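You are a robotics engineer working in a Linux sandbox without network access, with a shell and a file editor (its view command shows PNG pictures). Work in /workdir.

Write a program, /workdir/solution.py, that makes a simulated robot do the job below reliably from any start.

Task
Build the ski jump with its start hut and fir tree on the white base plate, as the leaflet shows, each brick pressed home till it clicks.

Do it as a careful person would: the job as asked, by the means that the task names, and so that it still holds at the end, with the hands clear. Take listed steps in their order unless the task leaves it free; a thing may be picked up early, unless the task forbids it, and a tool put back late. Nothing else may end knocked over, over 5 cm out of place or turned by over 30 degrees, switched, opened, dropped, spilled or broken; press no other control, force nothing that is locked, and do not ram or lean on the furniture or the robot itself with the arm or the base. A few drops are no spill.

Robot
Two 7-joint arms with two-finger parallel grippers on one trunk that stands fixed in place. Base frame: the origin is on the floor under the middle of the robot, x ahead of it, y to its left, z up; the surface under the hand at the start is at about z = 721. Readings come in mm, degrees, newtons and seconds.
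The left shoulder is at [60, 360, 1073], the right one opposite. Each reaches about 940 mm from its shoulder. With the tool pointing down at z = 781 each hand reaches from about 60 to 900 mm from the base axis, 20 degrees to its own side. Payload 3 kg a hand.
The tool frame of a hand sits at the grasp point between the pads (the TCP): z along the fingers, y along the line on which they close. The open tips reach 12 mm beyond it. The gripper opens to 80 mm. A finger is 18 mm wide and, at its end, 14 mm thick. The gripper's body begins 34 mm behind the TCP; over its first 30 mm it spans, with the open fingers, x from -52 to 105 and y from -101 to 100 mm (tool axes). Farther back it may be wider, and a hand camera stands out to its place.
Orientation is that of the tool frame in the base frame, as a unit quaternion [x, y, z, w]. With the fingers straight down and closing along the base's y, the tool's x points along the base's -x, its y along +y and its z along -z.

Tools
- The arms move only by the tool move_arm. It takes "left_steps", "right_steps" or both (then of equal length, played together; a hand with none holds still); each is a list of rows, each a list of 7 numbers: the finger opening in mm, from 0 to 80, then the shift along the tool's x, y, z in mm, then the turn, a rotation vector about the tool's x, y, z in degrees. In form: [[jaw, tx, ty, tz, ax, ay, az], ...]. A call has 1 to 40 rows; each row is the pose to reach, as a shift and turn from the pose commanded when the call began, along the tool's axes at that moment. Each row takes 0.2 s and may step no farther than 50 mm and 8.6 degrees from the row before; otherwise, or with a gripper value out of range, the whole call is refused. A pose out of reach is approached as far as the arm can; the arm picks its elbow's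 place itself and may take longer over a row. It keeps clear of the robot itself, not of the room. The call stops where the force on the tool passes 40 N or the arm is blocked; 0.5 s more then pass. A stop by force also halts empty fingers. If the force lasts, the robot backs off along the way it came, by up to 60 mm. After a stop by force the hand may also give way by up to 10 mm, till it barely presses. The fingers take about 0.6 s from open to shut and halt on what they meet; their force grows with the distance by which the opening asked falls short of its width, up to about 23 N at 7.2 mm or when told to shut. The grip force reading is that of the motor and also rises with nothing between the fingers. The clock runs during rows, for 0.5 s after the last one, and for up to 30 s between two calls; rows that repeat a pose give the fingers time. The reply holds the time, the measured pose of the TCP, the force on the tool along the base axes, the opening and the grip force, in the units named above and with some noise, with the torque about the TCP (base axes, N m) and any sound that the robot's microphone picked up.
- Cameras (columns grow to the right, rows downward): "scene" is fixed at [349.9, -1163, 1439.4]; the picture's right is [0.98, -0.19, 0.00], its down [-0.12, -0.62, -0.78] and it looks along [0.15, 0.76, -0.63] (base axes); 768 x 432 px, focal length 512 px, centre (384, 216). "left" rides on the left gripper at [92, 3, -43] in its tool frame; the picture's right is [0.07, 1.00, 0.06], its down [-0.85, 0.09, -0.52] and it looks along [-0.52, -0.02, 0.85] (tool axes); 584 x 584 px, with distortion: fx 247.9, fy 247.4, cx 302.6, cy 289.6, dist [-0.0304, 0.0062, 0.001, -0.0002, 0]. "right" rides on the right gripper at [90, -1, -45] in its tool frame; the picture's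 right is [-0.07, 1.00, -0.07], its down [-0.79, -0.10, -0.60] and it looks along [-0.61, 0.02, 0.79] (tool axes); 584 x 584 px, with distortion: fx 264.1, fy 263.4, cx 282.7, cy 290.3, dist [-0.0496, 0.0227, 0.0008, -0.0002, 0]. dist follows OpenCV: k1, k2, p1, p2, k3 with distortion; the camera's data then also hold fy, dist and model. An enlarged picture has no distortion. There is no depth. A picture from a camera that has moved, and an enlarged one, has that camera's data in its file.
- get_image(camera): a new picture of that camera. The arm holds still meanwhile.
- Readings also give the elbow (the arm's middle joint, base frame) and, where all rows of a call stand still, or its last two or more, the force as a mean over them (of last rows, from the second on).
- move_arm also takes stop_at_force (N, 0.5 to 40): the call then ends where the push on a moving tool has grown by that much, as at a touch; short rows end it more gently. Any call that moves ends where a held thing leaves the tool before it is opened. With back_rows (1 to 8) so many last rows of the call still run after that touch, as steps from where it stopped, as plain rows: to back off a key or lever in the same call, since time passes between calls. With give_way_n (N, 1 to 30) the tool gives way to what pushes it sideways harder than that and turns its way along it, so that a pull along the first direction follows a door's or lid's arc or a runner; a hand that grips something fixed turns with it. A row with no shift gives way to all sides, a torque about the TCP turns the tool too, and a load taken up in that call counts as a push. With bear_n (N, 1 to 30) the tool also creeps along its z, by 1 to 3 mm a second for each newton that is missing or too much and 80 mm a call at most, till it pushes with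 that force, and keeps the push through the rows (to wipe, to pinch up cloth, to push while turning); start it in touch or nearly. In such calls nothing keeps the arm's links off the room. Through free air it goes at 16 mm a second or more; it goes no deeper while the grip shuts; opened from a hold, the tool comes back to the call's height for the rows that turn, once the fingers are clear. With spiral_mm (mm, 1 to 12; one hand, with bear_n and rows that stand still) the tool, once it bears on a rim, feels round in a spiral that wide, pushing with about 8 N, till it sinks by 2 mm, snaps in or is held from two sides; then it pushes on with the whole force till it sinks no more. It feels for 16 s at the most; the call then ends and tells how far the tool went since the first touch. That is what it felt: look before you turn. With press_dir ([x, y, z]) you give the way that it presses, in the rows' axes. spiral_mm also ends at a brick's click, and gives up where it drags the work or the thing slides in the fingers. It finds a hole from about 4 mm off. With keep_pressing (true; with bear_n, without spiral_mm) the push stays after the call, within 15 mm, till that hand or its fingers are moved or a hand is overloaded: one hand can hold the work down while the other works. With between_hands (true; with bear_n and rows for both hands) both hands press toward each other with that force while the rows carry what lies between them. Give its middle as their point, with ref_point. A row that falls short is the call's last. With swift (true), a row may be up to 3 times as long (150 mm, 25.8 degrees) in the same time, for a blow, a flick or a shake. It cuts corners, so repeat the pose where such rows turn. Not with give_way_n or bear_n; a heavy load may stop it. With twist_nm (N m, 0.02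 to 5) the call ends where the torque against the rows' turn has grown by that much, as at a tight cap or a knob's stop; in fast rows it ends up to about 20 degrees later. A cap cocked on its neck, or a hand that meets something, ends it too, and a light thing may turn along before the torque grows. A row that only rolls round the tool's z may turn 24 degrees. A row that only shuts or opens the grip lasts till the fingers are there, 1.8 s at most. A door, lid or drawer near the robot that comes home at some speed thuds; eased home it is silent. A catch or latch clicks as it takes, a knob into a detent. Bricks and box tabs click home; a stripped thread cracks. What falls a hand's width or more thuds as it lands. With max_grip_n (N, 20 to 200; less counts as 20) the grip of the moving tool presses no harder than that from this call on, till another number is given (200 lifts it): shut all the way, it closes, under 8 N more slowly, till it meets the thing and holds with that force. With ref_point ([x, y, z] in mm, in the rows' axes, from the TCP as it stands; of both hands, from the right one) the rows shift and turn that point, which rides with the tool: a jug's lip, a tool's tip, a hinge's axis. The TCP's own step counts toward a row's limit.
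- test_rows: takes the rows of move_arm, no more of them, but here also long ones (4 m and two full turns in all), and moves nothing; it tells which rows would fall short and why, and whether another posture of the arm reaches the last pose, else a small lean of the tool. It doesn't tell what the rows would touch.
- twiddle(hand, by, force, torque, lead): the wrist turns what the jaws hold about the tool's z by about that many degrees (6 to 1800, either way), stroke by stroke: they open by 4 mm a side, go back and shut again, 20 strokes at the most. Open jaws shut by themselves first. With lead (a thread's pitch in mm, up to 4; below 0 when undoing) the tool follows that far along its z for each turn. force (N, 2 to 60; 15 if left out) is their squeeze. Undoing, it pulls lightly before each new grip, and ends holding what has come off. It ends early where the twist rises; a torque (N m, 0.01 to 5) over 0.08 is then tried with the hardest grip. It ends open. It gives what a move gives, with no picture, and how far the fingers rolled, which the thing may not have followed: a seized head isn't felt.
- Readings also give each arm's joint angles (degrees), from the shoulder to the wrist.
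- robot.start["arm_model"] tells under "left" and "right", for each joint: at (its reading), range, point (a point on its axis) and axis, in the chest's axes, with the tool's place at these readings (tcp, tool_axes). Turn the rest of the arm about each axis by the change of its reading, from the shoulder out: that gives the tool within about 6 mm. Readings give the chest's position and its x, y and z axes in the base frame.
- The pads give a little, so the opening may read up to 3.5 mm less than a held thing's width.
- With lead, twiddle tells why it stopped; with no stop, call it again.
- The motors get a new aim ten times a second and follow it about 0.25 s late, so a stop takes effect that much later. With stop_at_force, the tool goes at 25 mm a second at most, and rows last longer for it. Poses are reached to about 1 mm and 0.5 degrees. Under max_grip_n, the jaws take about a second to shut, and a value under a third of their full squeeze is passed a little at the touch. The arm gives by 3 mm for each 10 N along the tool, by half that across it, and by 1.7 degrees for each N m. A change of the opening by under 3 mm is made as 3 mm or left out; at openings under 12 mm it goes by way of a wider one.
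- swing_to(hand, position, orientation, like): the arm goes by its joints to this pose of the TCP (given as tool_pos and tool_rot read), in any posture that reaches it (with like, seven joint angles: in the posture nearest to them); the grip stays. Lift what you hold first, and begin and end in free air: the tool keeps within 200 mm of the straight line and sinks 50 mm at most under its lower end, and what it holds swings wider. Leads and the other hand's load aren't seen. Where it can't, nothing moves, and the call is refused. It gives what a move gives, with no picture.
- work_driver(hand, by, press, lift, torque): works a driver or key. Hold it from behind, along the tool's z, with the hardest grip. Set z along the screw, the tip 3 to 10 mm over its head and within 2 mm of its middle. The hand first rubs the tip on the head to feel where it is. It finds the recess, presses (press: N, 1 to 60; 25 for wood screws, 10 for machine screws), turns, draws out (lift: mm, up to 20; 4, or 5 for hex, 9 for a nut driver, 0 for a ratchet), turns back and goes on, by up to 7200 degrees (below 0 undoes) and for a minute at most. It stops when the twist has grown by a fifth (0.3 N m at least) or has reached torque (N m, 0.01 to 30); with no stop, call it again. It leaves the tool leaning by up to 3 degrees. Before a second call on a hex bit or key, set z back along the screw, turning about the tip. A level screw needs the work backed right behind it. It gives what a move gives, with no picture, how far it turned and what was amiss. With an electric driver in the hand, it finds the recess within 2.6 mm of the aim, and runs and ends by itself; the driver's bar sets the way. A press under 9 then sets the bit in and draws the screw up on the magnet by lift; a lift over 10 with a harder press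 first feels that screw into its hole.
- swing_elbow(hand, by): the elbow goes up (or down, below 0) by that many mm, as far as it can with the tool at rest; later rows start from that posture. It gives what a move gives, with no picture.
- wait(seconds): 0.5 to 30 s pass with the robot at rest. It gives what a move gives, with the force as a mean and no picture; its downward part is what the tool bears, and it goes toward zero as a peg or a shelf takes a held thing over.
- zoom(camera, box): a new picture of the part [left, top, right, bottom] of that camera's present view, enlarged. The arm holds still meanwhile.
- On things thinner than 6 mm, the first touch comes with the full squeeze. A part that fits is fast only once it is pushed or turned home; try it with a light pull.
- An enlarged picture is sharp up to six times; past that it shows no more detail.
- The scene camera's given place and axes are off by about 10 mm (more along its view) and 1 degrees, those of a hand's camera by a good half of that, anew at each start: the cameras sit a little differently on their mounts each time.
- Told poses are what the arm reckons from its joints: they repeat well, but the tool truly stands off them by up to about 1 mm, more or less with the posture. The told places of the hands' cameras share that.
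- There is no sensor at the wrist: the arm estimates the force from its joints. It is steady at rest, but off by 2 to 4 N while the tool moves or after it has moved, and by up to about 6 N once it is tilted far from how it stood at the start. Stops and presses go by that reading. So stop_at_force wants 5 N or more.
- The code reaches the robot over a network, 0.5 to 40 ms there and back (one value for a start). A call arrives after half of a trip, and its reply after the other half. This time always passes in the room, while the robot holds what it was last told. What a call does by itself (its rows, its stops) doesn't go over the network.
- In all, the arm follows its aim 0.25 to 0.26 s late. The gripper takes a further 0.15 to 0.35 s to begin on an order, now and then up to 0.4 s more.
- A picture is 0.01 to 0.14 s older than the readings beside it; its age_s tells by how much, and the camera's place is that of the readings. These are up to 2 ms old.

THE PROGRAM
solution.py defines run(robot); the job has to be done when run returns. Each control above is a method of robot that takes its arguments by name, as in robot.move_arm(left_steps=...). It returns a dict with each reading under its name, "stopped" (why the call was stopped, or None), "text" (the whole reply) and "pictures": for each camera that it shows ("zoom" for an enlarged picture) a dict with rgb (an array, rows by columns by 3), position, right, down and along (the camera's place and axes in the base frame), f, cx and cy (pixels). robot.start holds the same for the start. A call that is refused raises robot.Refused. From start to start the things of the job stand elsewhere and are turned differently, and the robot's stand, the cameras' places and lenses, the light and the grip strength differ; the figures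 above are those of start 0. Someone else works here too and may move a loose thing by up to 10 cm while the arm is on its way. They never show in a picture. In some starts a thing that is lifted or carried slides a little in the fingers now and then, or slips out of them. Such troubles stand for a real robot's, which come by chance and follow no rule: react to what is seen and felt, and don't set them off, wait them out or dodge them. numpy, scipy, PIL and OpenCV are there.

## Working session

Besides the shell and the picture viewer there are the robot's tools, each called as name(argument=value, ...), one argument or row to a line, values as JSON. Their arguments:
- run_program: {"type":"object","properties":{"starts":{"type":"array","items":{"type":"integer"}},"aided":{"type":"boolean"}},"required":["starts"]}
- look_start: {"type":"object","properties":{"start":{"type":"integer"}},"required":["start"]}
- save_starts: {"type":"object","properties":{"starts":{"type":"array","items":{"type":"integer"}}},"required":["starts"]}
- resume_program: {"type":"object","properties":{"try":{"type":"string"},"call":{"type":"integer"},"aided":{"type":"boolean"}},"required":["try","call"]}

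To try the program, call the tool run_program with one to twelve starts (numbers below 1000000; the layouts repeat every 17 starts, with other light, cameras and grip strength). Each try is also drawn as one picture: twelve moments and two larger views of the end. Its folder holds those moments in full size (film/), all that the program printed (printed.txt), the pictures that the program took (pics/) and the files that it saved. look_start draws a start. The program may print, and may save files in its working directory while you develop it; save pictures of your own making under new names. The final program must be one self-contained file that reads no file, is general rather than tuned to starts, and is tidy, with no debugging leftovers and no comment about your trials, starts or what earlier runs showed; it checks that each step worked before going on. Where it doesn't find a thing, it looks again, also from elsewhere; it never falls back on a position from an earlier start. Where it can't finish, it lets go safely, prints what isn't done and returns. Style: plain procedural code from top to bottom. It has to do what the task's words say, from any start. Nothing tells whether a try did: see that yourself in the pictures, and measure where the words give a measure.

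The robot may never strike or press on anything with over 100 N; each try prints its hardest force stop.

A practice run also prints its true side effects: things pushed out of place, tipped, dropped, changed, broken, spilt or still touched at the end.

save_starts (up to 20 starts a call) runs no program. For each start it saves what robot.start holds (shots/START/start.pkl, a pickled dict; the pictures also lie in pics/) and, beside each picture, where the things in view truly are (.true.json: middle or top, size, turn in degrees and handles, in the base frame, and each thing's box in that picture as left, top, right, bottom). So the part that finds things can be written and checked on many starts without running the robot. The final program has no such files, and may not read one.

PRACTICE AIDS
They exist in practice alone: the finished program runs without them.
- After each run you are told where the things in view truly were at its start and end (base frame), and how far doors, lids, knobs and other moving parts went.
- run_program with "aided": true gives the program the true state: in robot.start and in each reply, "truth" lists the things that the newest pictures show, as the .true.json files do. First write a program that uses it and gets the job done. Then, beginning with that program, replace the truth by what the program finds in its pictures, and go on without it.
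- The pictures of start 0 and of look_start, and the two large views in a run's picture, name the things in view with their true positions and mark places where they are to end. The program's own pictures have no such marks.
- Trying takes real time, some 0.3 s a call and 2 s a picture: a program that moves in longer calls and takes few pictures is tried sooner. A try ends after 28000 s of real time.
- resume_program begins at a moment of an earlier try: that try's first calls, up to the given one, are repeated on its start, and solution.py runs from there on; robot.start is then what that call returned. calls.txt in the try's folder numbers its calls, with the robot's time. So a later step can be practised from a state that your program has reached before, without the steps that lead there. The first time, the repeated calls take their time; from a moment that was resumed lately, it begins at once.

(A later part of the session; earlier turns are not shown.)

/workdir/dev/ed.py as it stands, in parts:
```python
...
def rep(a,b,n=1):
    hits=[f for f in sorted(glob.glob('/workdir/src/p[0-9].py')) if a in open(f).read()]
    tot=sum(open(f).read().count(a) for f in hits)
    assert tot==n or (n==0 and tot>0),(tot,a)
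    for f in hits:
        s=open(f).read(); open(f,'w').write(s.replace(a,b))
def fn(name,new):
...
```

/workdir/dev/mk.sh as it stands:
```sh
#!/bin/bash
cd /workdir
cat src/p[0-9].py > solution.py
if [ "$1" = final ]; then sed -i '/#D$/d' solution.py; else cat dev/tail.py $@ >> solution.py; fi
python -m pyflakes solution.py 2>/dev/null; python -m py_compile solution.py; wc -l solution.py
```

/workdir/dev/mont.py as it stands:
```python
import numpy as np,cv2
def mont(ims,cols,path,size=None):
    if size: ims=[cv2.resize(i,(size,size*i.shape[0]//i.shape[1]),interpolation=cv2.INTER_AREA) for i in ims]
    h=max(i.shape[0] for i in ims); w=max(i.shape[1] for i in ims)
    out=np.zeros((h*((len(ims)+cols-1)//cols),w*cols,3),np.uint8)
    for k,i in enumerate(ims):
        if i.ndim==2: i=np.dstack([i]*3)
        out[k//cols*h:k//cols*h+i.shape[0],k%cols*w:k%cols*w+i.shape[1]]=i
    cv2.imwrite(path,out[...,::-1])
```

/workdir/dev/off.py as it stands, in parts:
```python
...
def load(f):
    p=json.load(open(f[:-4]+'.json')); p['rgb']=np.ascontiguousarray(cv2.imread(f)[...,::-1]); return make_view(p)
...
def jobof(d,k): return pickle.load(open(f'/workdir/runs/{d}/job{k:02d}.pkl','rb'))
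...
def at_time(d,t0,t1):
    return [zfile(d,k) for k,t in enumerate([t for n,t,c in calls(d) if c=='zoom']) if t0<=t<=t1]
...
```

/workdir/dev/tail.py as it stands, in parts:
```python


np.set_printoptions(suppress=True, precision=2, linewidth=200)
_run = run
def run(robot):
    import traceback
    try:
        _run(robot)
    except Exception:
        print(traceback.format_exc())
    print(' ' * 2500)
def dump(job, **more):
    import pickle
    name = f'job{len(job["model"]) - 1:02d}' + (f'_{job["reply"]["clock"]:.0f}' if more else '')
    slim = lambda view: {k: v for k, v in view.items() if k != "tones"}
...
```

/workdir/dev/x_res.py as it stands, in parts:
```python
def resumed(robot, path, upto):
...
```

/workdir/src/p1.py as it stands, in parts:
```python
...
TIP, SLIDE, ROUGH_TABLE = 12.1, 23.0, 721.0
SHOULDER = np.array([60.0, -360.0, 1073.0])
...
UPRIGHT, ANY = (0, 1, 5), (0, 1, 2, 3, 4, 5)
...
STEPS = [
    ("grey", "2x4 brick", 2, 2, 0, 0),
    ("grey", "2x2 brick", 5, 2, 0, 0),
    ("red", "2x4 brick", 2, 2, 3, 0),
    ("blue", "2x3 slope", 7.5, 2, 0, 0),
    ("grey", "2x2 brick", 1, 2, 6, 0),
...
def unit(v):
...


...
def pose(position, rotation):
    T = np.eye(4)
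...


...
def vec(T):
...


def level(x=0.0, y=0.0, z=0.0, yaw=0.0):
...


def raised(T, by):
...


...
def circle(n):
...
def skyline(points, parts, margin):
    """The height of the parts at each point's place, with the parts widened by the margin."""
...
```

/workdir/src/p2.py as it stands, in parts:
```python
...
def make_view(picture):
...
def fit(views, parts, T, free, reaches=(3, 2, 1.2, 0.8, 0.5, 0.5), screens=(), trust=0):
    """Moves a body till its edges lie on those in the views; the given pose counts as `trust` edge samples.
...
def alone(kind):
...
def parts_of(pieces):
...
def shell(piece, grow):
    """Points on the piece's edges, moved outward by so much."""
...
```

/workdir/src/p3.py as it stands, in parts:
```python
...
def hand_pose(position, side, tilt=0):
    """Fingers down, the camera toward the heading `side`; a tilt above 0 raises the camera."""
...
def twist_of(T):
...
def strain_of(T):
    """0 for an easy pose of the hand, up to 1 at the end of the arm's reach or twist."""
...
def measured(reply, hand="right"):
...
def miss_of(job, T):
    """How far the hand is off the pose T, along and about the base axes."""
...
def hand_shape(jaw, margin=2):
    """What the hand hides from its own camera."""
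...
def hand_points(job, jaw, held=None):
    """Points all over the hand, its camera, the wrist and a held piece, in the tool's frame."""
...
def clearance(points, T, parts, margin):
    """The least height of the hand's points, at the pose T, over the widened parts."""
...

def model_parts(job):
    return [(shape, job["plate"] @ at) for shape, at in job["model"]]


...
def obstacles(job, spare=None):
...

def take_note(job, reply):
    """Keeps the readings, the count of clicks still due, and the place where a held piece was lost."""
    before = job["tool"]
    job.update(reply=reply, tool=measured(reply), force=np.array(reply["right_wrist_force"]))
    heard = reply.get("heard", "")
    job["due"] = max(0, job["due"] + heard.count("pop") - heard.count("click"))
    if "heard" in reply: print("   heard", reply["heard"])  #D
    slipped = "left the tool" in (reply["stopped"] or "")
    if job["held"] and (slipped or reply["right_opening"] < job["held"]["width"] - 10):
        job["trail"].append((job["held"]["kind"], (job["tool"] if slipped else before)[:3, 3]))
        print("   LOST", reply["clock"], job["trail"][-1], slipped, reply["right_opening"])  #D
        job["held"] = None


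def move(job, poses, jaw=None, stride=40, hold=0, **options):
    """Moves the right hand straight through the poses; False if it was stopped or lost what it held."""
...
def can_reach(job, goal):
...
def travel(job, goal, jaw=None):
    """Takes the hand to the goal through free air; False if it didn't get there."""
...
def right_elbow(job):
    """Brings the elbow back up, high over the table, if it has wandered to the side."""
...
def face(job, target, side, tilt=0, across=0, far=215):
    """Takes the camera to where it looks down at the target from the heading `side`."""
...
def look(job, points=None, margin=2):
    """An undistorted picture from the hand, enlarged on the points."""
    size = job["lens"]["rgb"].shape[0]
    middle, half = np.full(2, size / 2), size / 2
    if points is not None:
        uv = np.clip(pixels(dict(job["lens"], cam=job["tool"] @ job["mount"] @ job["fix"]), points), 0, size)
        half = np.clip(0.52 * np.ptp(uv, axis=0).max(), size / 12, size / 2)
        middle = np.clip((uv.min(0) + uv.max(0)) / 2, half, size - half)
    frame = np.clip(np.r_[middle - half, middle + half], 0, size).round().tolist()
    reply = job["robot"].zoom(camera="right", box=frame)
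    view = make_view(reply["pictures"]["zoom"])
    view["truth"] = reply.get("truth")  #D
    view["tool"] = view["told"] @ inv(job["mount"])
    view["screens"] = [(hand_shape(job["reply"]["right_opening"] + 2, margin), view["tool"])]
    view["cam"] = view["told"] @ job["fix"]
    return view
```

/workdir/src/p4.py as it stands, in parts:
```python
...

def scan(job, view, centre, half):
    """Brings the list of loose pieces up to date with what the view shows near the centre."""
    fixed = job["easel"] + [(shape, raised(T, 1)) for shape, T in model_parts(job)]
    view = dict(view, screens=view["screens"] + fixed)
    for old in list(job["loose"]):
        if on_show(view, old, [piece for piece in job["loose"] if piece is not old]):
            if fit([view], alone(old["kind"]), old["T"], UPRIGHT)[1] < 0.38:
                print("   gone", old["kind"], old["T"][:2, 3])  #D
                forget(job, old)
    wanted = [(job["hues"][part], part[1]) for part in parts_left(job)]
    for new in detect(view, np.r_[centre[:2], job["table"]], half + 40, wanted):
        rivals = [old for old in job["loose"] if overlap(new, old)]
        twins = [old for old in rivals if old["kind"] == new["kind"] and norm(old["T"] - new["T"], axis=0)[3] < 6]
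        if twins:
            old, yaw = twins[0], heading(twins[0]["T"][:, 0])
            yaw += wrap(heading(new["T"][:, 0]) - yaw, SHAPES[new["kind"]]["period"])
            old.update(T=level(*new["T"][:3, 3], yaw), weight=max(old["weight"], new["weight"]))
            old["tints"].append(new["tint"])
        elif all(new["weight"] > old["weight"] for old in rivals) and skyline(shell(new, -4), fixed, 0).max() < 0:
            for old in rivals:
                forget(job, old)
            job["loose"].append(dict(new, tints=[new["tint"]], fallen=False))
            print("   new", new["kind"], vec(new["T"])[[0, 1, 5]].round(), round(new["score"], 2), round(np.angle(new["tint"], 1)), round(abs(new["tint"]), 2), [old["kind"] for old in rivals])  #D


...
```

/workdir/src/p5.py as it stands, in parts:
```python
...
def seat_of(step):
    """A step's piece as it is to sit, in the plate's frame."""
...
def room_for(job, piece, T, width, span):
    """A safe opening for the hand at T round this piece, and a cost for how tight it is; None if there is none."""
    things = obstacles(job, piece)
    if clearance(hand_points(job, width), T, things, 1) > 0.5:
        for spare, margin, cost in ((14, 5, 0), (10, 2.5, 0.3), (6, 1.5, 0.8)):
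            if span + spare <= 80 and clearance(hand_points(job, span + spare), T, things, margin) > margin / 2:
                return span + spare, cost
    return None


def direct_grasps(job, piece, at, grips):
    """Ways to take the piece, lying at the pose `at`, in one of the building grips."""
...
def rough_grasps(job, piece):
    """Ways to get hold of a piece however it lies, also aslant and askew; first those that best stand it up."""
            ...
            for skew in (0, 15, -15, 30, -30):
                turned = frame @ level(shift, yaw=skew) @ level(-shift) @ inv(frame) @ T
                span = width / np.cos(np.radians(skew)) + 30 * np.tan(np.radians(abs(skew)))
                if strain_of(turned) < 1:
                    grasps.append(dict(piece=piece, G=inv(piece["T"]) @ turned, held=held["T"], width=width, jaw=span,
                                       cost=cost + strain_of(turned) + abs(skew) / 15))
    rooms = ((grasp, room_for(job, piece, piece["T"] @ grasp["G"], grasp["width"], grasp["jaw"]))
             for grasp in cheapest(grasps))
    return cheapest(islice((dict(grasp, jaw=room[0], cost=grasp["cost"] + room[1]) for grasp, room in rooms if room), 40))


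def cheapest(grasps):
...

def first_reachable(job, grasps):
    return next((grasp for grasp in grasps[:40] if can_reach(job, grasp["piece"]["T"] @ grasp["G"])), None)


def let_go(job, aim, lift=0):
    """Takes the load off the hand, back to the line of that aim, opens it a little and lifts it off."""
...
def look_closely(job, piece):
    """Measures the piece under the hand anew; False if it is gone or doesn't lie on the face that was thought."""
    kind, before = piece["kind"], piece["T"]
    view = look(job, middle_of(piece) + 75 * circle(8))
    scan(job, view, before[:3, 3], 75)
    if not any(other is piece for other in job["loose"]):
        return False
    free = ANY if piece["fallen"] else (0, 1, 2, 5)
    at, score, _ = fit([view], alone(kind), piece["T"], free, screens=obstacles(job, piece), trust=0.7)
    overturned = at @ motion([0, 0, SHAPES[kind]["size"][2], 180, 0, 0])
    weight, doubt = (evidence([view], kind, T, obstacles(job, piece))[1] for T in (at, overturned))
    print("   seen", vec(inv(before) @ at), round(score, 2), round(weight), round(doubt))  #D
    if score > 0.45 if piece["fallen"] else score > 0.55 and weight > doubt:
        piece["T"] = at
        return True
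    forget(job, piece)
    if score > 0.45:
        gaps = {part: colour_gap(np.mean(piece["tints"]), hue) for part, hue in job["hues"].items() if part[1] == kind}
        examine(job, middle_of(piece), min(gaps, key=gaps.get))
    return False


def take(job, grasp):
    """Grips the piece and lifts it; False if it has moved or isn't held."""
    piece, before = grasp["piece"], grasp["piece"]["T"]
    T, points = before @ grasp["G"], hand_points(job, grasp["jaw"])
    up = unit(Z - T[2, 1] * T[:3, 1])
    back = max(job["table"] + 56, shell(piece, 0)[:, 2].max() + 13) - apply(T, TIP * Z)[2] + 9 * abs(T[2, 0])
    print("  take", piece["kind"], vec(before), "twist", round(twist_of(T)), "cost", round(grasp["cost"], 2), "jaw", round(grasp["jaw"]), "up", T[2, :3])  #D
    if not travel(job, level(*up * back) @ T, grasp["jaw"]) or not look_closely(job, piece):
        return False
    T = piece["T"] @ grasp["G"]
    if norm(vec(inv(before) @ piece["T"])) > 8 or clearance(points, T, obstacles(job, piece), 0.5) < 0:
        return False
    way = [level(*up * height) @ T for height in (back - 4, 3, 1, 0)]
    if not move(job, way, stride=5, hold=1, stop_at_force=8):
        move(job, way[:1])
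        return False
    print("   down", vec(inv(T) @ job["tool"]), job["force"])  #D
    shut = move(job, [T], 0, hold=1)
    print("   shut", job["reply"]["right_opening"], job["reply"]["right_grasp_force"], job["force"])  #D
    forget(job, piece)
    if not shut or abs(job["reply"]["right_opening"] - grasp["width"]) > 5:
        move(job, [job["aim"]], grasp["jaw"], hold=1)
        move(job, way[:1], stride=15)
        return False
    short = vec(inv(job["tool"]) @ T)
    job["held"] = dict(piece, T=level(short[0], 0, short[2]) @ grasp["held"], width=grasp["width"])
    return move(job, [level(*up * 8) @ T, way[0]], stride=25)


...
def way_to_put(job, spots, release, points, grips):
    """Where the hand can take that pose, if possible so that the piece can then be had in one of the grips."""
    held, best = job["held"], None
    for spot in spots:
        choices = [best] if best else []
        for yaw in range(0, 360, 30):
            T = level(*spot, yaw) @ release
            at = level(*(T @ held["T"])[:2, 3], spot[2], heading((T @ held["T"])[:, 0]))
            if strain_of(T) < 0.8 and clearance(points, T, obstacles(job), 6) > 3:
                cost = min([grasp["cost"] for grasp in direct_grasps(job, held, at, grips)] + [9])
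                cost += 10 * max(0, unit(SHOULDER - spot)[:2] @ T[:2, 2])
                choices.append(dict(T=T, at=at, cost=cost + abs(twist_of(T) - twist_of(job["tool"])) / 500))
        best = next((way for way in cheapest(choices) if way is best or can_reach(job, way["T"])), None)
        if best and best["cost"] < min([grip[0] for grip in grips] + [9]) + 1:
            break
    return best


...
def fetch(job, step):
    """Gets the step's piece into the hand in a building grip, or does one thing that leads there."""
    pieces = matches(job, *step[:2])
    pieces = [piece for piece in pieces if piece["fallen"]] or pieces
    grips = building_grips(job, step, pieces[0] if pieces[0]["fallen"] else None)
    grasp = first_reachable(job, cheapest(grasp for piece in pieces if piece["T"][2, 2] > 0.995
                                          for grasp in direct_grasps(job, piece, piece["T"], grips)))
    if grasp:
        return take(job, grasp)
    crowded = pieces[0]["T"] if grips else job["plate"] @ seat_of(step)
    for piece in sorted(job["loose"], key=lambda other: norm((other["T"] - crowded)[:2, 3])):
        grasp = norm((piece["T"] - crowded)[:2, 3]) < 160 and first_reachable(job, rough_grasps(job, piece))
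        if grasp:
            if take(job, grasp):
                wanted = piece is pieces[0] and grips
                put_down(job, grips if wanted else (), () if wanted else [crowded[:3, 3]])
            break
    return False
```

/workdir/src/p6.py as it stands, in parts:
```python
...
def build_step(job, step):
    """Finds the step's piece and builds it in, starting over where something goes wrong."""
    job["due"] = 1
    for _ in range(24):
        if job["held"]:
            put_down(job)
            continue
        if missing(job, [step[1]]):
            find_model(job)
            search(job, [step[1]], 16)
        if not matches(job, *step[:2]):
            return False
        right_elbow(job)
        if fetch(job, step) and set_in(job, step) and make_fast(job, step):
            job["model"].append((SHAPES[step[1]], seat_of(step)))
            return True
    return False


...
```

resume_program(
  try="031_start115",
  call=270,
  aided=true,
)

```text
start 115: the program ran to its end; ended at 354 s after 13 calls; force stops 0; side effects: jump is still touched; picture: runs/034_start115/film.png
truly, at the start (base frame, mm): white base plate middle [609.0, -373.0, 720.0], turned 117.0 degrees; grey two-by-four brick middle [522.0, -64.0, 726.0], turned -51.0 degrees; grey two-by-two brick middle [446.0, -162.0, 726.0], turned 118.0 degrees; blue two-by-three sloped brick middle [325.0, -111.0, 726.0], turned -87.0 degrees; red two-by-four brick middle [447.0, -256.0, 726.0], turned -72.0 degrees; blue two-by-three sloped brick middle [553.0, -605.0, 726.0], turned 97.0 degrees; grey two-by-two brick middle [482.0, -346.0, 726.0], turned 138.0 degrees; blue two-by-three sloped brick middle [544.0, -210.0, 726.0], turned 110.0 degrees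; blue one-by-two building tile middle [391.0, -371.0, 718.0], turned -90.0 degrees; orange two-by-two sloped brick middle [770.0, -532.0, 726.0], turned 113.0 degrees; yellow three-by-four building plate middle [718.0, -577.0, 720.0], turned -53.0 degrees; red one-by-two window frame middle [553.0, -533.0, 736.0], turned -86.0 degrees; red one-by-two window frame middle [402.0, -261.0, 736.0], turned 113.0 degrees; black two-by-four building plate middle [282.0, -178.0, 720.0], turned -63.0 degrees; brown two-by-two brick middle [854.0, -735.0, 726.0], turned -75.0 degrees; red two-by-two sloped brick middle [661.0, -627.0, 726.0], turned 124.0 degrees
truly, at the end (base frame, mm): white base plate middle [597.0, -372.0, 728.0], turned 117.0 degrees; grey two-by-four brick middle [539.0, -330.0, 741.0], turned 117.0 degrees; grey two-by-two brick middle [532.0, -315.0, 780.0], turned -63.0 degrees; blue two-by-three sloped brick middle [580.0, -408.0, 741.0], turned -63.0 degrees; red two-by-four brick middle [539.0, -330.0, 760.0], turned -63.0 degrees; blue two-by-three sloped brick middle [565.0, -379.0, 760.0], turned -63.0 degrees; grey two-by-two brick middle [561.0, -372.0, 741.0], turned -153.0 degrees; blue two-by-three sloped brick middle [551.0, -351.0, 780.0], turned -63.0 degrees; blue one-by-two building tile middle [594.0, -436.0, 733.0], turned 27.0 degrees; orange two-by-two sloped brick middle [770.0, -532.0, 726.0], turned 113.0 degrees; yellow three-by-four building plate middle [718.0, -577.0, 720.0], turned -53.0 degrees; red one-by-two window frame middle [553.0, -533.0, 736.0], turned -86.0 degrees; red one-by-two window frame middle [402.0, -261.0, 736.0], turned 113.0 degrees; black two-by-four building plate middle [282.0, -178.0, 720.0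], turned -63.0 degrees; brown two-by-two brick middle [854.0, -735.0, 726.0], turned -75.0 degrees; red two-by-two sloped brick middle [661.0, -627.0, 726.0], turned 124.0 degrees
```

```bash
cd /workdir && sed 's/  */ /g' runs/034_start115/printed.txt | head -26 | cut -c1-200
```

```text
PULL ('blue', '2x3 slope', 3.5, 2, 6, 0) 29.700000000000045
 at [ 551. -351. 813.] off [ 0.5 0.3 0.1 -0.2 -0.3 -0.3] tw 71 [-31. 22. 29. 138. -27. 24. -96.]
 [0.18 0.21 0.67] [ 0.1 0. -0.9] 30.9
 [-0.02 0.31 1.77] [-0.1 -0.2 -1.5] 30.9
 [-0.22 0.21 3.17] [ 0.1 -0.1 -2.8] 30.9
 [-0.02 0.31 4.87] [ 0.4 0.1 -3.3] 30.9
 [0.28 0.21 5.57] [-0.1 0. -3.3] 30.9
 [0.38 0.21 6.77] [-0.2 0.2 -3. ] 30.9
 [0.38 0.11 8.27] [-0.1 -0.3 -2.9] 30.9
 [0.28 0.01 8.57] [-0.1 -0.2 -2.8] 30.9
 white base plate [723.0, 734.0] 0
 grey two-by-four brick [729.0, 753.0] 0
 grey two-by-two brick [768.0, 791.0] 0
 blue two-by-three sloped [729.0, 753.0] 0
 red two-by-four brick [749.0, 772.0] 0
 blue two-by-three sloped [749.0, 772.0] 0
 grey two-by-two brick [729.0, 753.0] 0
 blue two-by-three sloped [768.0, 792.0] 1
 blue one-by-two building [729.0, 736.0] 0
 
```

```bash
cd /workdir && cat > dev/x_a.py <<'E'

def tr(job):
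    r = job["robot"].get_image(camera="scene")
    print([(t["name"][:14], t["foot_top_z"], t["tilt"]) for t in r["truth"] if norm(np.array(t["centre"][:2]) - job["plate"][:2, 3]) < 120 and t["centre"][2] > 760])

def run(robot):
    job = resumed(robot, "031_start115/job08.pkl", 8)
    tr(job)
    T = job["plate"] @ seat_of(STEPS[7]) @ hand_pose([8, 0, TIP + 2], 0)
    if strain_of(T) > 1: T = T @ level(yaw=180)
    travel(job, raised(T, 35), 42)
    move(job, [T], stride=5, hold=1, stop_at_force=8)
    move(job, [T], 0, hold=1)
    rest = job["force"]
    for k in range(1, 9):
        move(job, [raised(T, -1.2 * k)])
        print(round(miss_of(job, T)[2], 1), round((job["force"] - rest)[2]), end=" | ")
    let_go(job, T)
    tr(job)
    print(" " * 2500)
E
dev/mk.sh dev/x_res.py dev/x_a.py
```

```text
1539 solution.py
```

resume_program(
  try="031_start115",
  call=270,
  aided=true,
)

```text
start 115: the program ran to its end; ended at 356 s after 17 calls; force stops 0; side effects: none; picture: runs/035_start115/film.png
truly, at the start (base frame, mm): white base plate middle [609.0, -373.0, 720.0], turned 117.0 degrees; grey two-by-four brick middle [522.0, -64.0, 726.0], turned -51.0 degrees; grey two-by-two brick middle [446.0, -162.0, 726.0], turned 118.0 degrees; blue two-by-three sloped brick middle [325.0, -111.0, 726.0], turned -87.0 degrees; red two-by-four brick middle [447.0, -256.0, 726.0], turned -72.0 degrees; blue two-by-three sloped brick middle [553.0, -605.0, 726.0], turned 97.0 degrees; grey two-by-two brick middle [482.0, -346.0, 726.0], turned 138.0 degrees; blue two-by-three sloped brick middle [544.0, -210.0, 726.0], turned 110.0 degrees; blue one-by-two building tile middle [391.0, -371.0, 718.0], turned -90.0 degrees; orange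 two-by-two sloped brick middle [770.0, -532.0, 726.0], turned 113.0 degrees; yellow three-by-four building plate middle [718.0, -577.0, 720.0], turned -53.0 degrees; red one-by-two window frame middle [553.0, -533.0, 736.0], turned -86.0 degrees; red one-by-two window frame middle [402.0, -261.0, 736.0], turned 113.0 degrees; black two-by-four building plate middle [282.0, -178.0, 720.0], turned -63.0 degrees; brown two-by-two brick middle [854.0, -735.0, 726.0], turned -75.0 degrees; red two-by-two sloped brick middle [661.0, -627.0, 726.0], turned 124.0 degrees
truly, at the end (base frame, mm): white base plate middle [597.0, -371.0, 720.0], turned 117.0 degrees; grey two-by-four brick middle [540.0, -329.0, 733.0], turned 117.0 degrees; grey two-by-two brick middle [532.0, -315.0, 771.0], turned -63.0 degrees; blue two-by-three sloped brick middle [580.0, -407.0, 733.0], turned -63.0 degrees; red two-by-four brick middle [540.0, -329.0, 752.0], turned -63.0 degrees; blue two-by-three sloped brick middle [565.0, -379.0, 752.0], turned -63.0 degrees; grey two-by-two brick middle [562.0, -372.0, 733.0], turned -153.0 degrees; blue two-by-three sloped brick middle [551.0, -350.0, 771.0], turned -63.0 degrees; blue one-by-two building tile middle [595.0, -436.0, 724.0], turned 27.0 degrees; orange two-by-two sloped brick middle [770.0, -532.0, 726.0], turned 113.0 degrees; yellow three-by-four building plate middle [718.0, -577.0, 720.0], turned -53.0 degrees; red one-by-two window frame middle [553.0, -533.0, 736.0], turned -86.0 degrees; red one-by-two window frame middle [402.0, -261.0, 736.0], turned 113.0 degrees; black two-by-four building plate middle [282.0, -178.0, 720.0], turned -63.0 degrees; brown two-by-two brick middle [854.0, -735.0, 726.0], turned -75.0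 degrees; red two-by-two sloped brick middle [661.0, -627.0, 726.0], turned 124.0 degrees
```

```bash
cd /workdir && sed 's/  */ /g' runs/035_start115/printed.txt | head -26 | cut -c1-200
```

```text
[('grey two-by-tw', [759.0, 783.0], 0), ('blue two-by-th', [759.0, 783.0], 1)]
 at [ 554. -357. 808.] off [ 0. 0.8 0.1 -0.1 -0.2 0.1] tw 72 [-32. 24. 29. 137. -28. 24. -97.]
-0.0 3 | -0.0 5 | -0.1 10 | -0.1 13 | -0.2 16 | heard click
-0.4 17 | -0.5 21 | -0.4 24 | unload [ 0.2 -0.7 0.3]
[('grey two-by-tw', [759.0, 783.0], 0), ('blue two-by-th', [759.0, 783.0], 0)]
 
```

```bash
cd /workdir && cat dev/ed.py && python - <<'E'
exec(open('/workdir/dev/ed.py').read())
# ---- wrist
fn('strain_of','''def wrist_of(T):
    """Where the forearm ends when the hand is at T: beside the tool's axis, toward the shoulder."""
    axis, left = T[:3, 2], unit(np.cross(T[:3, 3] - SHOULDER, T[:3, 2]))
    return pose(T[:3, 3], np.c_[np.cross(left, axis), left, axis]) @ level(88, 0, -207)


def strain_of(T):
    """0 for an easy pose of the hand, up to 1 at the end of the arm's reach or twist."""
    return max(0, (norm(wrist_of(T)[:3, 3] - SHOULDER) - 685) / 30, (abs(twist_of(T)) - 125) / 35)
''')
rep('''def model_parts(job):''','''def forearm_clear(T, parts):
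    """Whether the end of the forearm, which hangs low behind a tilted hand, stays over the parts."""
    drum = np.vstack([55 * circle(12)[:, [0, 2, 1]] + along * Y for along in np.linspace(-55, 130, 8)])
    return clearance(drum, wrist_of(T), parts, 15) > 10


def model_parts(job):''')
rep('''    if clearance(hand_points(job, width), T, things, 1) > 0.5:''','''    if clearance(hand_points(job, width), T, things, 1) > 0.5 and forearm_clear(T, things):''')
rep('''                cost += 10 * max(0, unit(SHOULDER - spot)[:2] @ T[:2, 2])''','''                cost += 10 * max(0, unit(SHOULDER - spot)[:2] @ T[:2, 2]) + 8 * (not forearm_clear(T, obstacles(job)))''')
# ---- sounds
fn('take_note','''def listen(job, reply):
    heard = reply.get("heard") or ""
    if heard: print("   heard", heard, "in zoom" * ("zoom" in reply.get("pictures", {})))  #D
    job["clicked"] |= "click" in heard
    job["pops"] += heard.count("pop")


def take_note(job, reply):
    """Keeps the readings, the sounds, and the place where a held piece was lost."""
    before = job["tool"]
    job.update(reply=reply, tool=measured(reply), force=np.array(reply["right_wrist_force"]))
    listen(job, reply)
    slipped = "left the tool" in (reply["stopped"] or "")
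    if job["held"] and (slipped or reply["right_opening"] < job["held"]["width"] - 10):
        job["trail"].append((job["held"]["kind"], (job["tool"] if slipped else before)[:3, 3]))
        print("   LOST", reply["clock"], job["trail"][-1], slipped, reply["right_opening"])  #D
        job["held"] = None
''')
rep('''    view = make_view(reply["pictures"]["zoom"])''','''    listen(job, reply)
    view = make_view(reply["pictures"]["zoom"])''')
fn('right_elbow','''def right_elbow(job, limit):
    """Brings the elbow back up, high over the table, if it has wandered to the side. Tells whether it did."""
    if abs(job["reply"]["right_joint angles"][2]) < limit:
        return False
    high = hand_pose(SHOULDER + [600, 0, 20], 225)
    travel(job, high)
    try:
        reply = job["robot"].swing_to(hand="right", position=high[:3, 3].tolist(), like=[0, 15, 0, 100, 0, 65, -45],
                                      orientation=Rotation.from_matrix(high[:3, :3]).as_quat().tolist())
    except job["robot"].Refused:
        print("   swing refused")  #D
        return False
    take_note(job, reply)
    job["aim"] = job["tool"]
    print("   swung", reply["right_joint angles"])  #D
    return True
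''')
fn('first_reachable','''def best_grasp(job, grasps):
    """The cheapest grasp that the arm can reach; each earlier try at much the same one counts against it."""
    for grasp in grasps:
        grasp["T"] = grasp["piece"]["T"] @ grasp["G"]
        grasp["cost"] += sum(norm(vec(inv(T) @ grasp["T"])) < 14 for T in job["tried"])
    for _ in range(2):
        best = next((grasp for grasp in cheapest(grasps)[:40] if can_reach(job, grasp["T"])), None)
        if best or not grasps or not right_elbow(job, 15):
            return best
    return None
''')
rep('''    grasp = first_reachable(job, cheapest(grasp for piece in pieces if piece["T"][2, 2] > 0.995
                                          for grasp in direct_grasps(job, piece, piece["T"], grips)))''','''    grasp = best_grasp(job, [grasp for piece in pieces if piece["T"][2, 2] > 0.995
                             for grasp in direct_grasps(job, piece, piece["T"], grips)])''')
rep('''first_reachable(job, rough_grasps(job, piece))''','''best_grasp(job, rough_grasps(job, piece))''')
rep('''    T, points = before @ grasp["G"], hand_points(job, grasp["jaw"])
''','''    T, points = grasp["T"], hand_points(job, grasp["jaw"])
    job["tried"].append(T)
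''')
rep('''    return cheapest(islice((dict(grasp, jaw=room[0], cost=grasp["cost"] + room[1]) for grasp, room in rooms if room), 40))''',
'''    return list(islice((dict(grasp, jaw=room[0], cost=grasp["cost"] + room[1]) for grasp, room in rooms if room), 60))''')
rep('''    at, score, _ = fit([view], alone(kind), piece["T"], free, screens=obstacles(job, piece), trust=0.7)
''','''    at, score, shown = fit([view], alone(kind), piece["T"], free, screens=obstacles(job, piece), trust=0.7)
    if shown < 40:
        print("   hidden", shown)  #D
        return True
''')
rep('''    """Measures the piece under the hand anew; False if it is gone or doesn't lie on the face that was thought."""''',
'''    """Measures the piece under the hand anew, unless it is hidden; False if it is gone or lies on another face."""''')
# ---- phantoms
rep('''def scan(job, view, centre, half):
    """Brings the list of loose pieces up to date with what the view shows near the centre."""
    fixed = job["easel"] + [(shape, raised(T, 1)) for shape, T in model_parts(job)]
    view = dict(view, screens=view["screens"] + fixed)''','''def is_phantom(job, view, piece):
    """Whether the view shows edges of the model that the piece would have to hide."""
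    (_, share, n), (_, rest_share, rest) = (fit([view], job["model"], job["plate"], UPRIGHT, (2, 1.2, 0.8, 0.6), screens)
                                            for screens in ([], parts_of([piece])))
    return n - rest > 15 and share * n - rest_share * rest > 0.7 * share * (n - rest)


def scan(job, plain_view, centre, half):
    """Brings the list of loose pieces up to date with what the view shows near the centre."""
    fixed = job["easel"] + [(shape, raised(T, 1)) for shape, T in model_parts(job)]
    view = dict(plain_view, screens=plain_view["screens"] + fixed)''')
rep('''        elif all(new["weight"] > old["weight"] for old in rivals) and skyline(shell(new, -4), fixed, 0).max() < 0:
''','''        elif (all(new["weight"] > old["weight"] for old in rivals) and skyline(shell(new, -4), fixed, 0).max() < 0
              and not is_phantom(job, plain_view, new)):
''')
E
cat > /tmp/t1.py <<'E'
exec(open('dev/off.py').read())
d='031_start115'
job=jobof(d,11); job['loose']=[p for p in job['loose'] if p['kind']!='window']
fs=at_time(d,450,1230)
_ph=is_phantom
def is_phantom(job,view,piece):
    (_, share, n), (_, rs, rest) = (fit([view], job["model"], job["plate"], UPRIGHT, (2, 1.2, 0.8, 0.6), s) for s in ([], parts_of([piece])))
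    print('    ph',piece['kind'],piece['T'][:2,3].round(),n-rest,round(share,2),round((share*n-rs*rest)/max(n-rest,1),2)); return _ph(job,view,piece)
k=0
for f in fs:
    v=load(f); v['tool']=v['told']@inv(job['mount']); v['cam']=v['told']@job['fix']; v['screens']=[(hand_shape(82,2),v['tool'])]
    if abs(v['tool'][2,3]-job['table']-320)<3 and k<14:
        k+=1
        ray=v['cam'][:3,:3]@np.r_[(292-v['cx'])/v['f'],(292-v['cy'])/v['f'],1]; c=v['cam'][:3,3]+ray*(job['table']-v['cam'][2,3])/ray[2]
        scan(dict(job,loose=list(job['loose']),trail=[]),v,c,170)
E
python /tmp/t1.py
```

```text
import glob
def rep(a,b,n=1):
    hits=[f for f in sorted(glob.glob('/workdir/src/p[0-9].py')) if a in open(f).read()]
    tot=sum(open(f).read().count(a) for f in hits)
    assert tot==n or (n==0 and tot>0),(tot,a)
    for f in hits:
        s=open(f).read(); open(f,'w').write(s.replace(a,b))
def fn(name,new):
    import re
    for f in sorted(glob.glob('/workdir/src/p[0-9].py')):
        s=open(f).read(); m=re.search(r'^def '+name+r'\(.*?(?=\n\n\n|\n\n\Z|\n\Z)',s,re.S|re.M)
        if m:
            e=m.end()+(3 if not new.strip() and s[m.end():m.end()+3]=='\n\n\n' else 0)
            open(f,'w').write(s[:m.start()]+new.strip('\n')+s[e:]); return
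    raise KeyError(name)
    ph 2x2 slope [ 511. -185.] 0 0.67 0.0
   new 2x2 slope [ 511. -185. -128.] 0.54 6 0.53 []
    ph window [ 523. -383.] 39 0.71 0.8
    ph window [ 565. -459.] 55 0.71 0.65
    ph window [ 538. -408.] 43 0.71 0.69
```

```bash
cd /workdir && wc -l src/*.py && cat src/p1.py && cat dev/mk.sh dev/ed.py
```

```text
  223 src/p1.py
  253 src/p2.py
  216 src/p3.py
  323 src/p4.py
  289 src/p5.py
  196 src/p6.py
 1500 total
"""Builds the ski jump, its start hut and the fir tree on the white base plate.

The right arm does the work. Its camera is calibrated on the plate's studs, and every
piece is found, followed in the fingers and checked by fitting its edges to pictures.
Lengths are in mm, angles in degrees, and poses are 4 x 4 matrices in the base frame.
"""
from itertools import islice, product

import cv2
import numpy as np
from numpy.linalg import inv, norm
from scipy import ndimage
from scipy.optimize import least_squares, linear_sum_assignment
from scipy.spatial import cKDTree
from scipy.spatial.transform import Rotation

PITCH, TALL, FLAT = 16.0, 19.2, 6.4
STUD_H, STUD_R, HOLE_R, LIP, WALL, GAP, BEVEL = 4.1, 4.6, 2.92, 6.9, 2.9, 0.15, 0.13
TIP, SLIDE, ROUGH_TABLE = 12.1, 23.0, 721.0
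SHOULDER = np.array([60.0, -360.0, 1073.0])
X, Y, Z = np.eye(3)
UPRIGHT, ANY = (0, 1, 5), (0, 1, 2, 3, 4, 5)

# Studs along x and y, height, form and the least turn that looks the same. Slopes fall toward +x.
KINDS = {
    "2x4 brick": (4, 2, TALL, "box", 180),
    "2x2 brick": (2, 2, TALL, "box", 90),
    "round brick": (2, 2, TALL, "round", 90),
    "2x3 slope": (3, 2, TALL, "slope", 360),
    "2x2 slope": (2, 2, TALL, "slope", 360),
    "window": (2, 1, 2 * TALL, "box", 180),
    "tile": (2, 1, FLAT, "tile", 180),
    "2x4 plate": (4, 2, FLAT, "box", 180),
    "3x4 plate": (4, 3, FLAT, "box", 180),
    "4x4 plate": (4, 4, FLAT, "box", 90),
}
HUES = {"red": 0, "brown": 19, "orange": 22, "yellow": 44, "green": 126, "blue": 221}

# The leaflet's order: colour, kind, middle (in studs from the plate's left and front edge),
# height over the plate (in plates) and turn.
STEPS = [
    ("grey", "2x4 brick", 2, 2, 0, 0),
    ("grey", "2x2 brick", 5, 2, 0, 0),
    ("red", "2x4 brick", 2, 2, 3, 0),
    ("blue", "2x3 slope", 7.5, 2, 0, 0),
    ("grey", "2x2 brick", 1, 2, 6, 0),
    ("blue", "2x3 slope", 5.5, 2, 3, 0),
    ("blue", "tile", 9.5, 2, 0, 90),
    ("blue", "2x3 slope", 3.5, 2, 6, 0),
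    ("yellow", "3x4 plate", 1.5, 2, 9, 90),
    ("orange", "2x2 slope", 11, 2, 0, 180),
    ("red", "window", 1, 3.5, 10, 0),
    ("red", "window", 1, 0.5, 10, 0),
    ("brown", "2x2 brick", 9, 6, 0, 0),
    ("black", "2x4 plate", 1, 2, 16, 90),
    ("red", "2x2 slope", 1, 3, 17, 90),
    ("red", "2x2 slope", 1, 1, 17, -90),
    ("green", "4x4 plate", 9, 6, 3, 0),
    ("green", "2x2 brick", 9, 6, 4, 0),
    ("green", "round brick", 9, 6, 7, 0),
]


# ---------------------------------------------------------------- geometry

def unit(v):
    return v / np.maximum(norm(v, axis=-1, keepdims=True), 1e-9)


def wrap(angle, period=360):
    return (angle + period / 2) % period - period / 2


def pose(position, rotation):
    T = np.eye(4)
    T[:3, :3], T[:3, 3] = rotation, position
    return T


def motion(v):
    return pose(v[:3], Rotation.from_rotvec(v[3:], degrees=True).as_matrix())


def vec(T):
    return np.r_[T[:3, 3], Rotation.from_matrix(T[:3, :3]).as_rotvec(degrees=True)]


def level(x=0.0, y=0.0, z=0.0, yaw=0.0):
    return motion([x, y, z, 0, 0, yaw])


def raised(T, by):
    return level(z=by) @ T


def nudged(T, v):
    """T shifted along, and turned in place about, the base axes."""
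    return pose(T[:3, 3] + v[:3], motion(v)[:3, :3] @ T[:3, :3])


def apart(T, other):
    """About how far the corners of a piece move from one pose to the other."""
    return norm(vec(inv(T) @ other) * [1, 1, 1, 0.3, 0.3, 0.3])


def heading(v):
    return np.degrees(np.arctan2(v[1], v[0]))


def apply(T, points):
    return np.asarray(points, float) @ T[:3, :3].T + T[:3, 3]


def circle(n):
    angle = 2 * np.pi * np.arange(n) / n
    return np.c_[np.cos(angle), np.sin(angle), np.zeros(n)]


def prism(corners, axis, low, high, step=1.5):
    """Edge samples (point, tangent, both face normals) and face planes of a convex prism."""
    corners = np.array(corners, float)
    following = np.roll(corners, -1, 0)
    normals = unit(np.cross(following - corners, axis))
    normals *= np.sign(((corners - corners.mean(0)) * normals).sum(1))[:, None]
    edges, planes = [], [np.r_[axis, high], np.r_[-axis, -low]]
    lo, hi = axis * low, axis * high
    for a, b, normal, before in zip(corners, following, normals, np.roll(normals, 1, 0)):
        planes.append(np.r_[normal, normal @ a])
        for p, q, other in ((a + lo, b + lo, -axis), (a + hi, b + hi, axis), (a + lo, a + hi, before)):
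            n = max(1, round(norm(q - p) / step))
            points = p + np.outer((np.arange(n) + 0.5) / n, q - p)
            edges.append(np.c_[points, np.tile(np.r_[unit(q - p), normal, other], (n, 1))])
    return np.vstack(edges), np.array(planes)


def box(low, high):
    return np.r_[np.c_[np.eye(3), high], -np.c_[np.eye(3), low]]


def make_shape(nx, ny, height, form, period, radii=(STUD_R, HOLE_R), step=1.5):
    """A piece with its origin in the middle of its underside."""
    a, b = nx * PITCH / 2 - GAP, ny * PITCH / 2 - GAP
    if form == "round":
        edges, body = prism(a * circle(48), Z, 0, height)
    else:
        front = [[a, 0, LIP], [PITCH - a - GAP, 0, height]] if form == "slope" else [[a, 0, height]]
        edges, body = prism([[-a, 0, 0], [a, 0, 0], *front, [-a, 0, height]], Y, -b, b, step)
    edges[:, :3] -= BEVEL * (edges[:, 6:9] + edges[:, 9:]) * (1 - (edges[:, 6:9] * edges[:, 9:]).sum(1))[:, None]
    rows = {"slope": 1, "tile": 0}.get(form, nx)
    studs = np.array([[PITCH * (i - (nx - 1) / 2), PITCH * (j - (ny - 1) / 2), height + STUD_H]
                      for i in range(rows) for j in range(ny)])
    ring = circle(12)
    rims = [np.c_[stud + radius * ring, np.cross(Z, ring), np.tile(Z, (12, 1)), np.zeros((12, 3))]
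            for radius in radii for stud in studs]
    hollow = edges[edges[:, [8, 11]].min(1) < -0.9]
    hollow[:, :3], hollow[:, 6:] = hollow[:, :3] * [1 - WALL / a, 1 - WALL / b, 0] + 0.05 * Z, np.r_[-Z, 0 * Z]
    solids = [body]
    if rows:
        solids.append(box(studs.min(0) - [STUD_R, STUD_R, STUD_H], studs.max(0) + [STUD_R, STUD_R, 0]))
    return dict(edges=np.vstack([edges, hollow, *rims]), solids=solids, studs=studs, form=form, period=period,
                size=np.array([2 * a, 2 * b, height]))


SHAPES = {kind: make_shape(*numbers) for kind, numbers in KINDS.items()}
SHAPES["base plate"] = make_shape(12, 8, FLAT, "box", 180, [HOLE_R], 3)


def solids_of(parts):
    """The face planes of all convex solids in a list of (shape, pose)."""
    solids = []
    for shape, T in parts:
        for planes in shape["solids"]:
            normals = planes[:, :3] @ T[:3, :3].T
            solids.append(np.c_[normals, planes[:, 3] + normals @ T[:3, 3]])
    return solids


def pierce(planes, start, ray):
    """How far along their rays lines enter and leave a convex solid."""
    rate = ray @ planes[:, :3].T
    rate = np.where(abs(rate) < 1e-9, 1e-9, rate)
    far = (planes[:, 3] - start @ planes[:, :3].T) / rate
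    return np.where(rate < 0, far, -np.inf).max(-1), np.where(rate > 0, far, np.inf).min(-1)


def in_sight(points, eye, parts):
    free, ray = np.ones(len(points), bool), unit(eye - points)
    for planes in solids_of(parts):
        enter, leave = pierce(planes, points, ray)
        free &= leave < np.maximum(enter, 0) + 0.3
    return free


def depth_in(points, parts):
    """How deep each point lies in the parts; below 0 outside them."""
    return np.max([(planes[:, 3] - points @ planes[:, :3].T).min(1) for planes in solids_of(parts)], axis=0)


def seen_edges(parts, eye, screens=()):
    """Points and tangents of the outlines and creases that can be seen from the eye."""
    found = []
    for shape, T in parts:
        edges = shape["edges"]
        ray = apply(inv(T), eye) - edges[:, :3]
        one, other = (ray * edges[:, 6:9]).sum(1) > 0, (ray * edges[:, 9:]).sum(1) > 0
        sharp = (edges[:, 6:9] * edges[:, 9:]).sum(1) < 0.9
        edges = edges[(one ^ other) | (one & other & sharp)]
        found.append(np.c_[apply(T, edges[:, :3]), edges[:, 3:6] @ T[:3, :3].T])
    found = np.vstack(found)
    return found[in_sight(found[:, :3], eye, [*parts, *screens])]


def skyline(points, parts, margin):
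    """The height of the parts at each point's place, with the parts widened by the margin."""
    top, foot = np.full(len(points), -np.inf), points * [1, 1, 0]
    for shape, T in parts:
        near = np.flatnonzero(norm(foot[:, :2] - T[:2, 3], axis=1) < norm(shape["size"]) + 2 * abs(margin))
        for planes in solids_of([(shape, T)]):
            planes[:, 3] += margin * norm(planes[:, :2], axis=1)
            enter, leave = pierce(planes, foot[near], Z)
            top[near] = np.maximum(top[near], np.where(leave > enter, leave, -np.inf))
    return top

#!/bin/bash
cd /workdir
cat src/p[0-9].py > solution.py
if [ "$1" = final ]; then sed -i '/#D$/d' solution.py; else cat dev/tail.py $@ >> solution.py; fi
python -m pyflakes solution.py 2>/dev/null; python -m py_compile solution.py; wc -l solution.py
import glob
def rep(a,b,n=1):
    hits=[f for f in sorted(glob.glob('/workdir/src/p[0-9].py')) if a in open(f).read()]
    tot=sum(open(f).read().count(a) for f in hits)
    assert tot==n or (n==0 and tot>0),(tot,a)
    for f in hits:
        s=open(f).read(); open(f,'w').write(s.replace(a,b))
def fn(name,new):
    import re
    for f in sorted(glob.glob('/workdir/src/p[0-9].py')):
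        s=open(f).read(); m=re.search(r'^def '+name+r'\(.*?(?=\n\n\n|\n\n\Z|\n\Z)',s,re.S|re.M)
        if m:
            e=m.end()+(3 if not new.strip() and s[m.end():m.end()+3]=='\n\n\n' else 0)
            open(f,'w').write(s[:m.start()]+new.strip('\n')+s[e:]); return
    raise KeyError(name)
```

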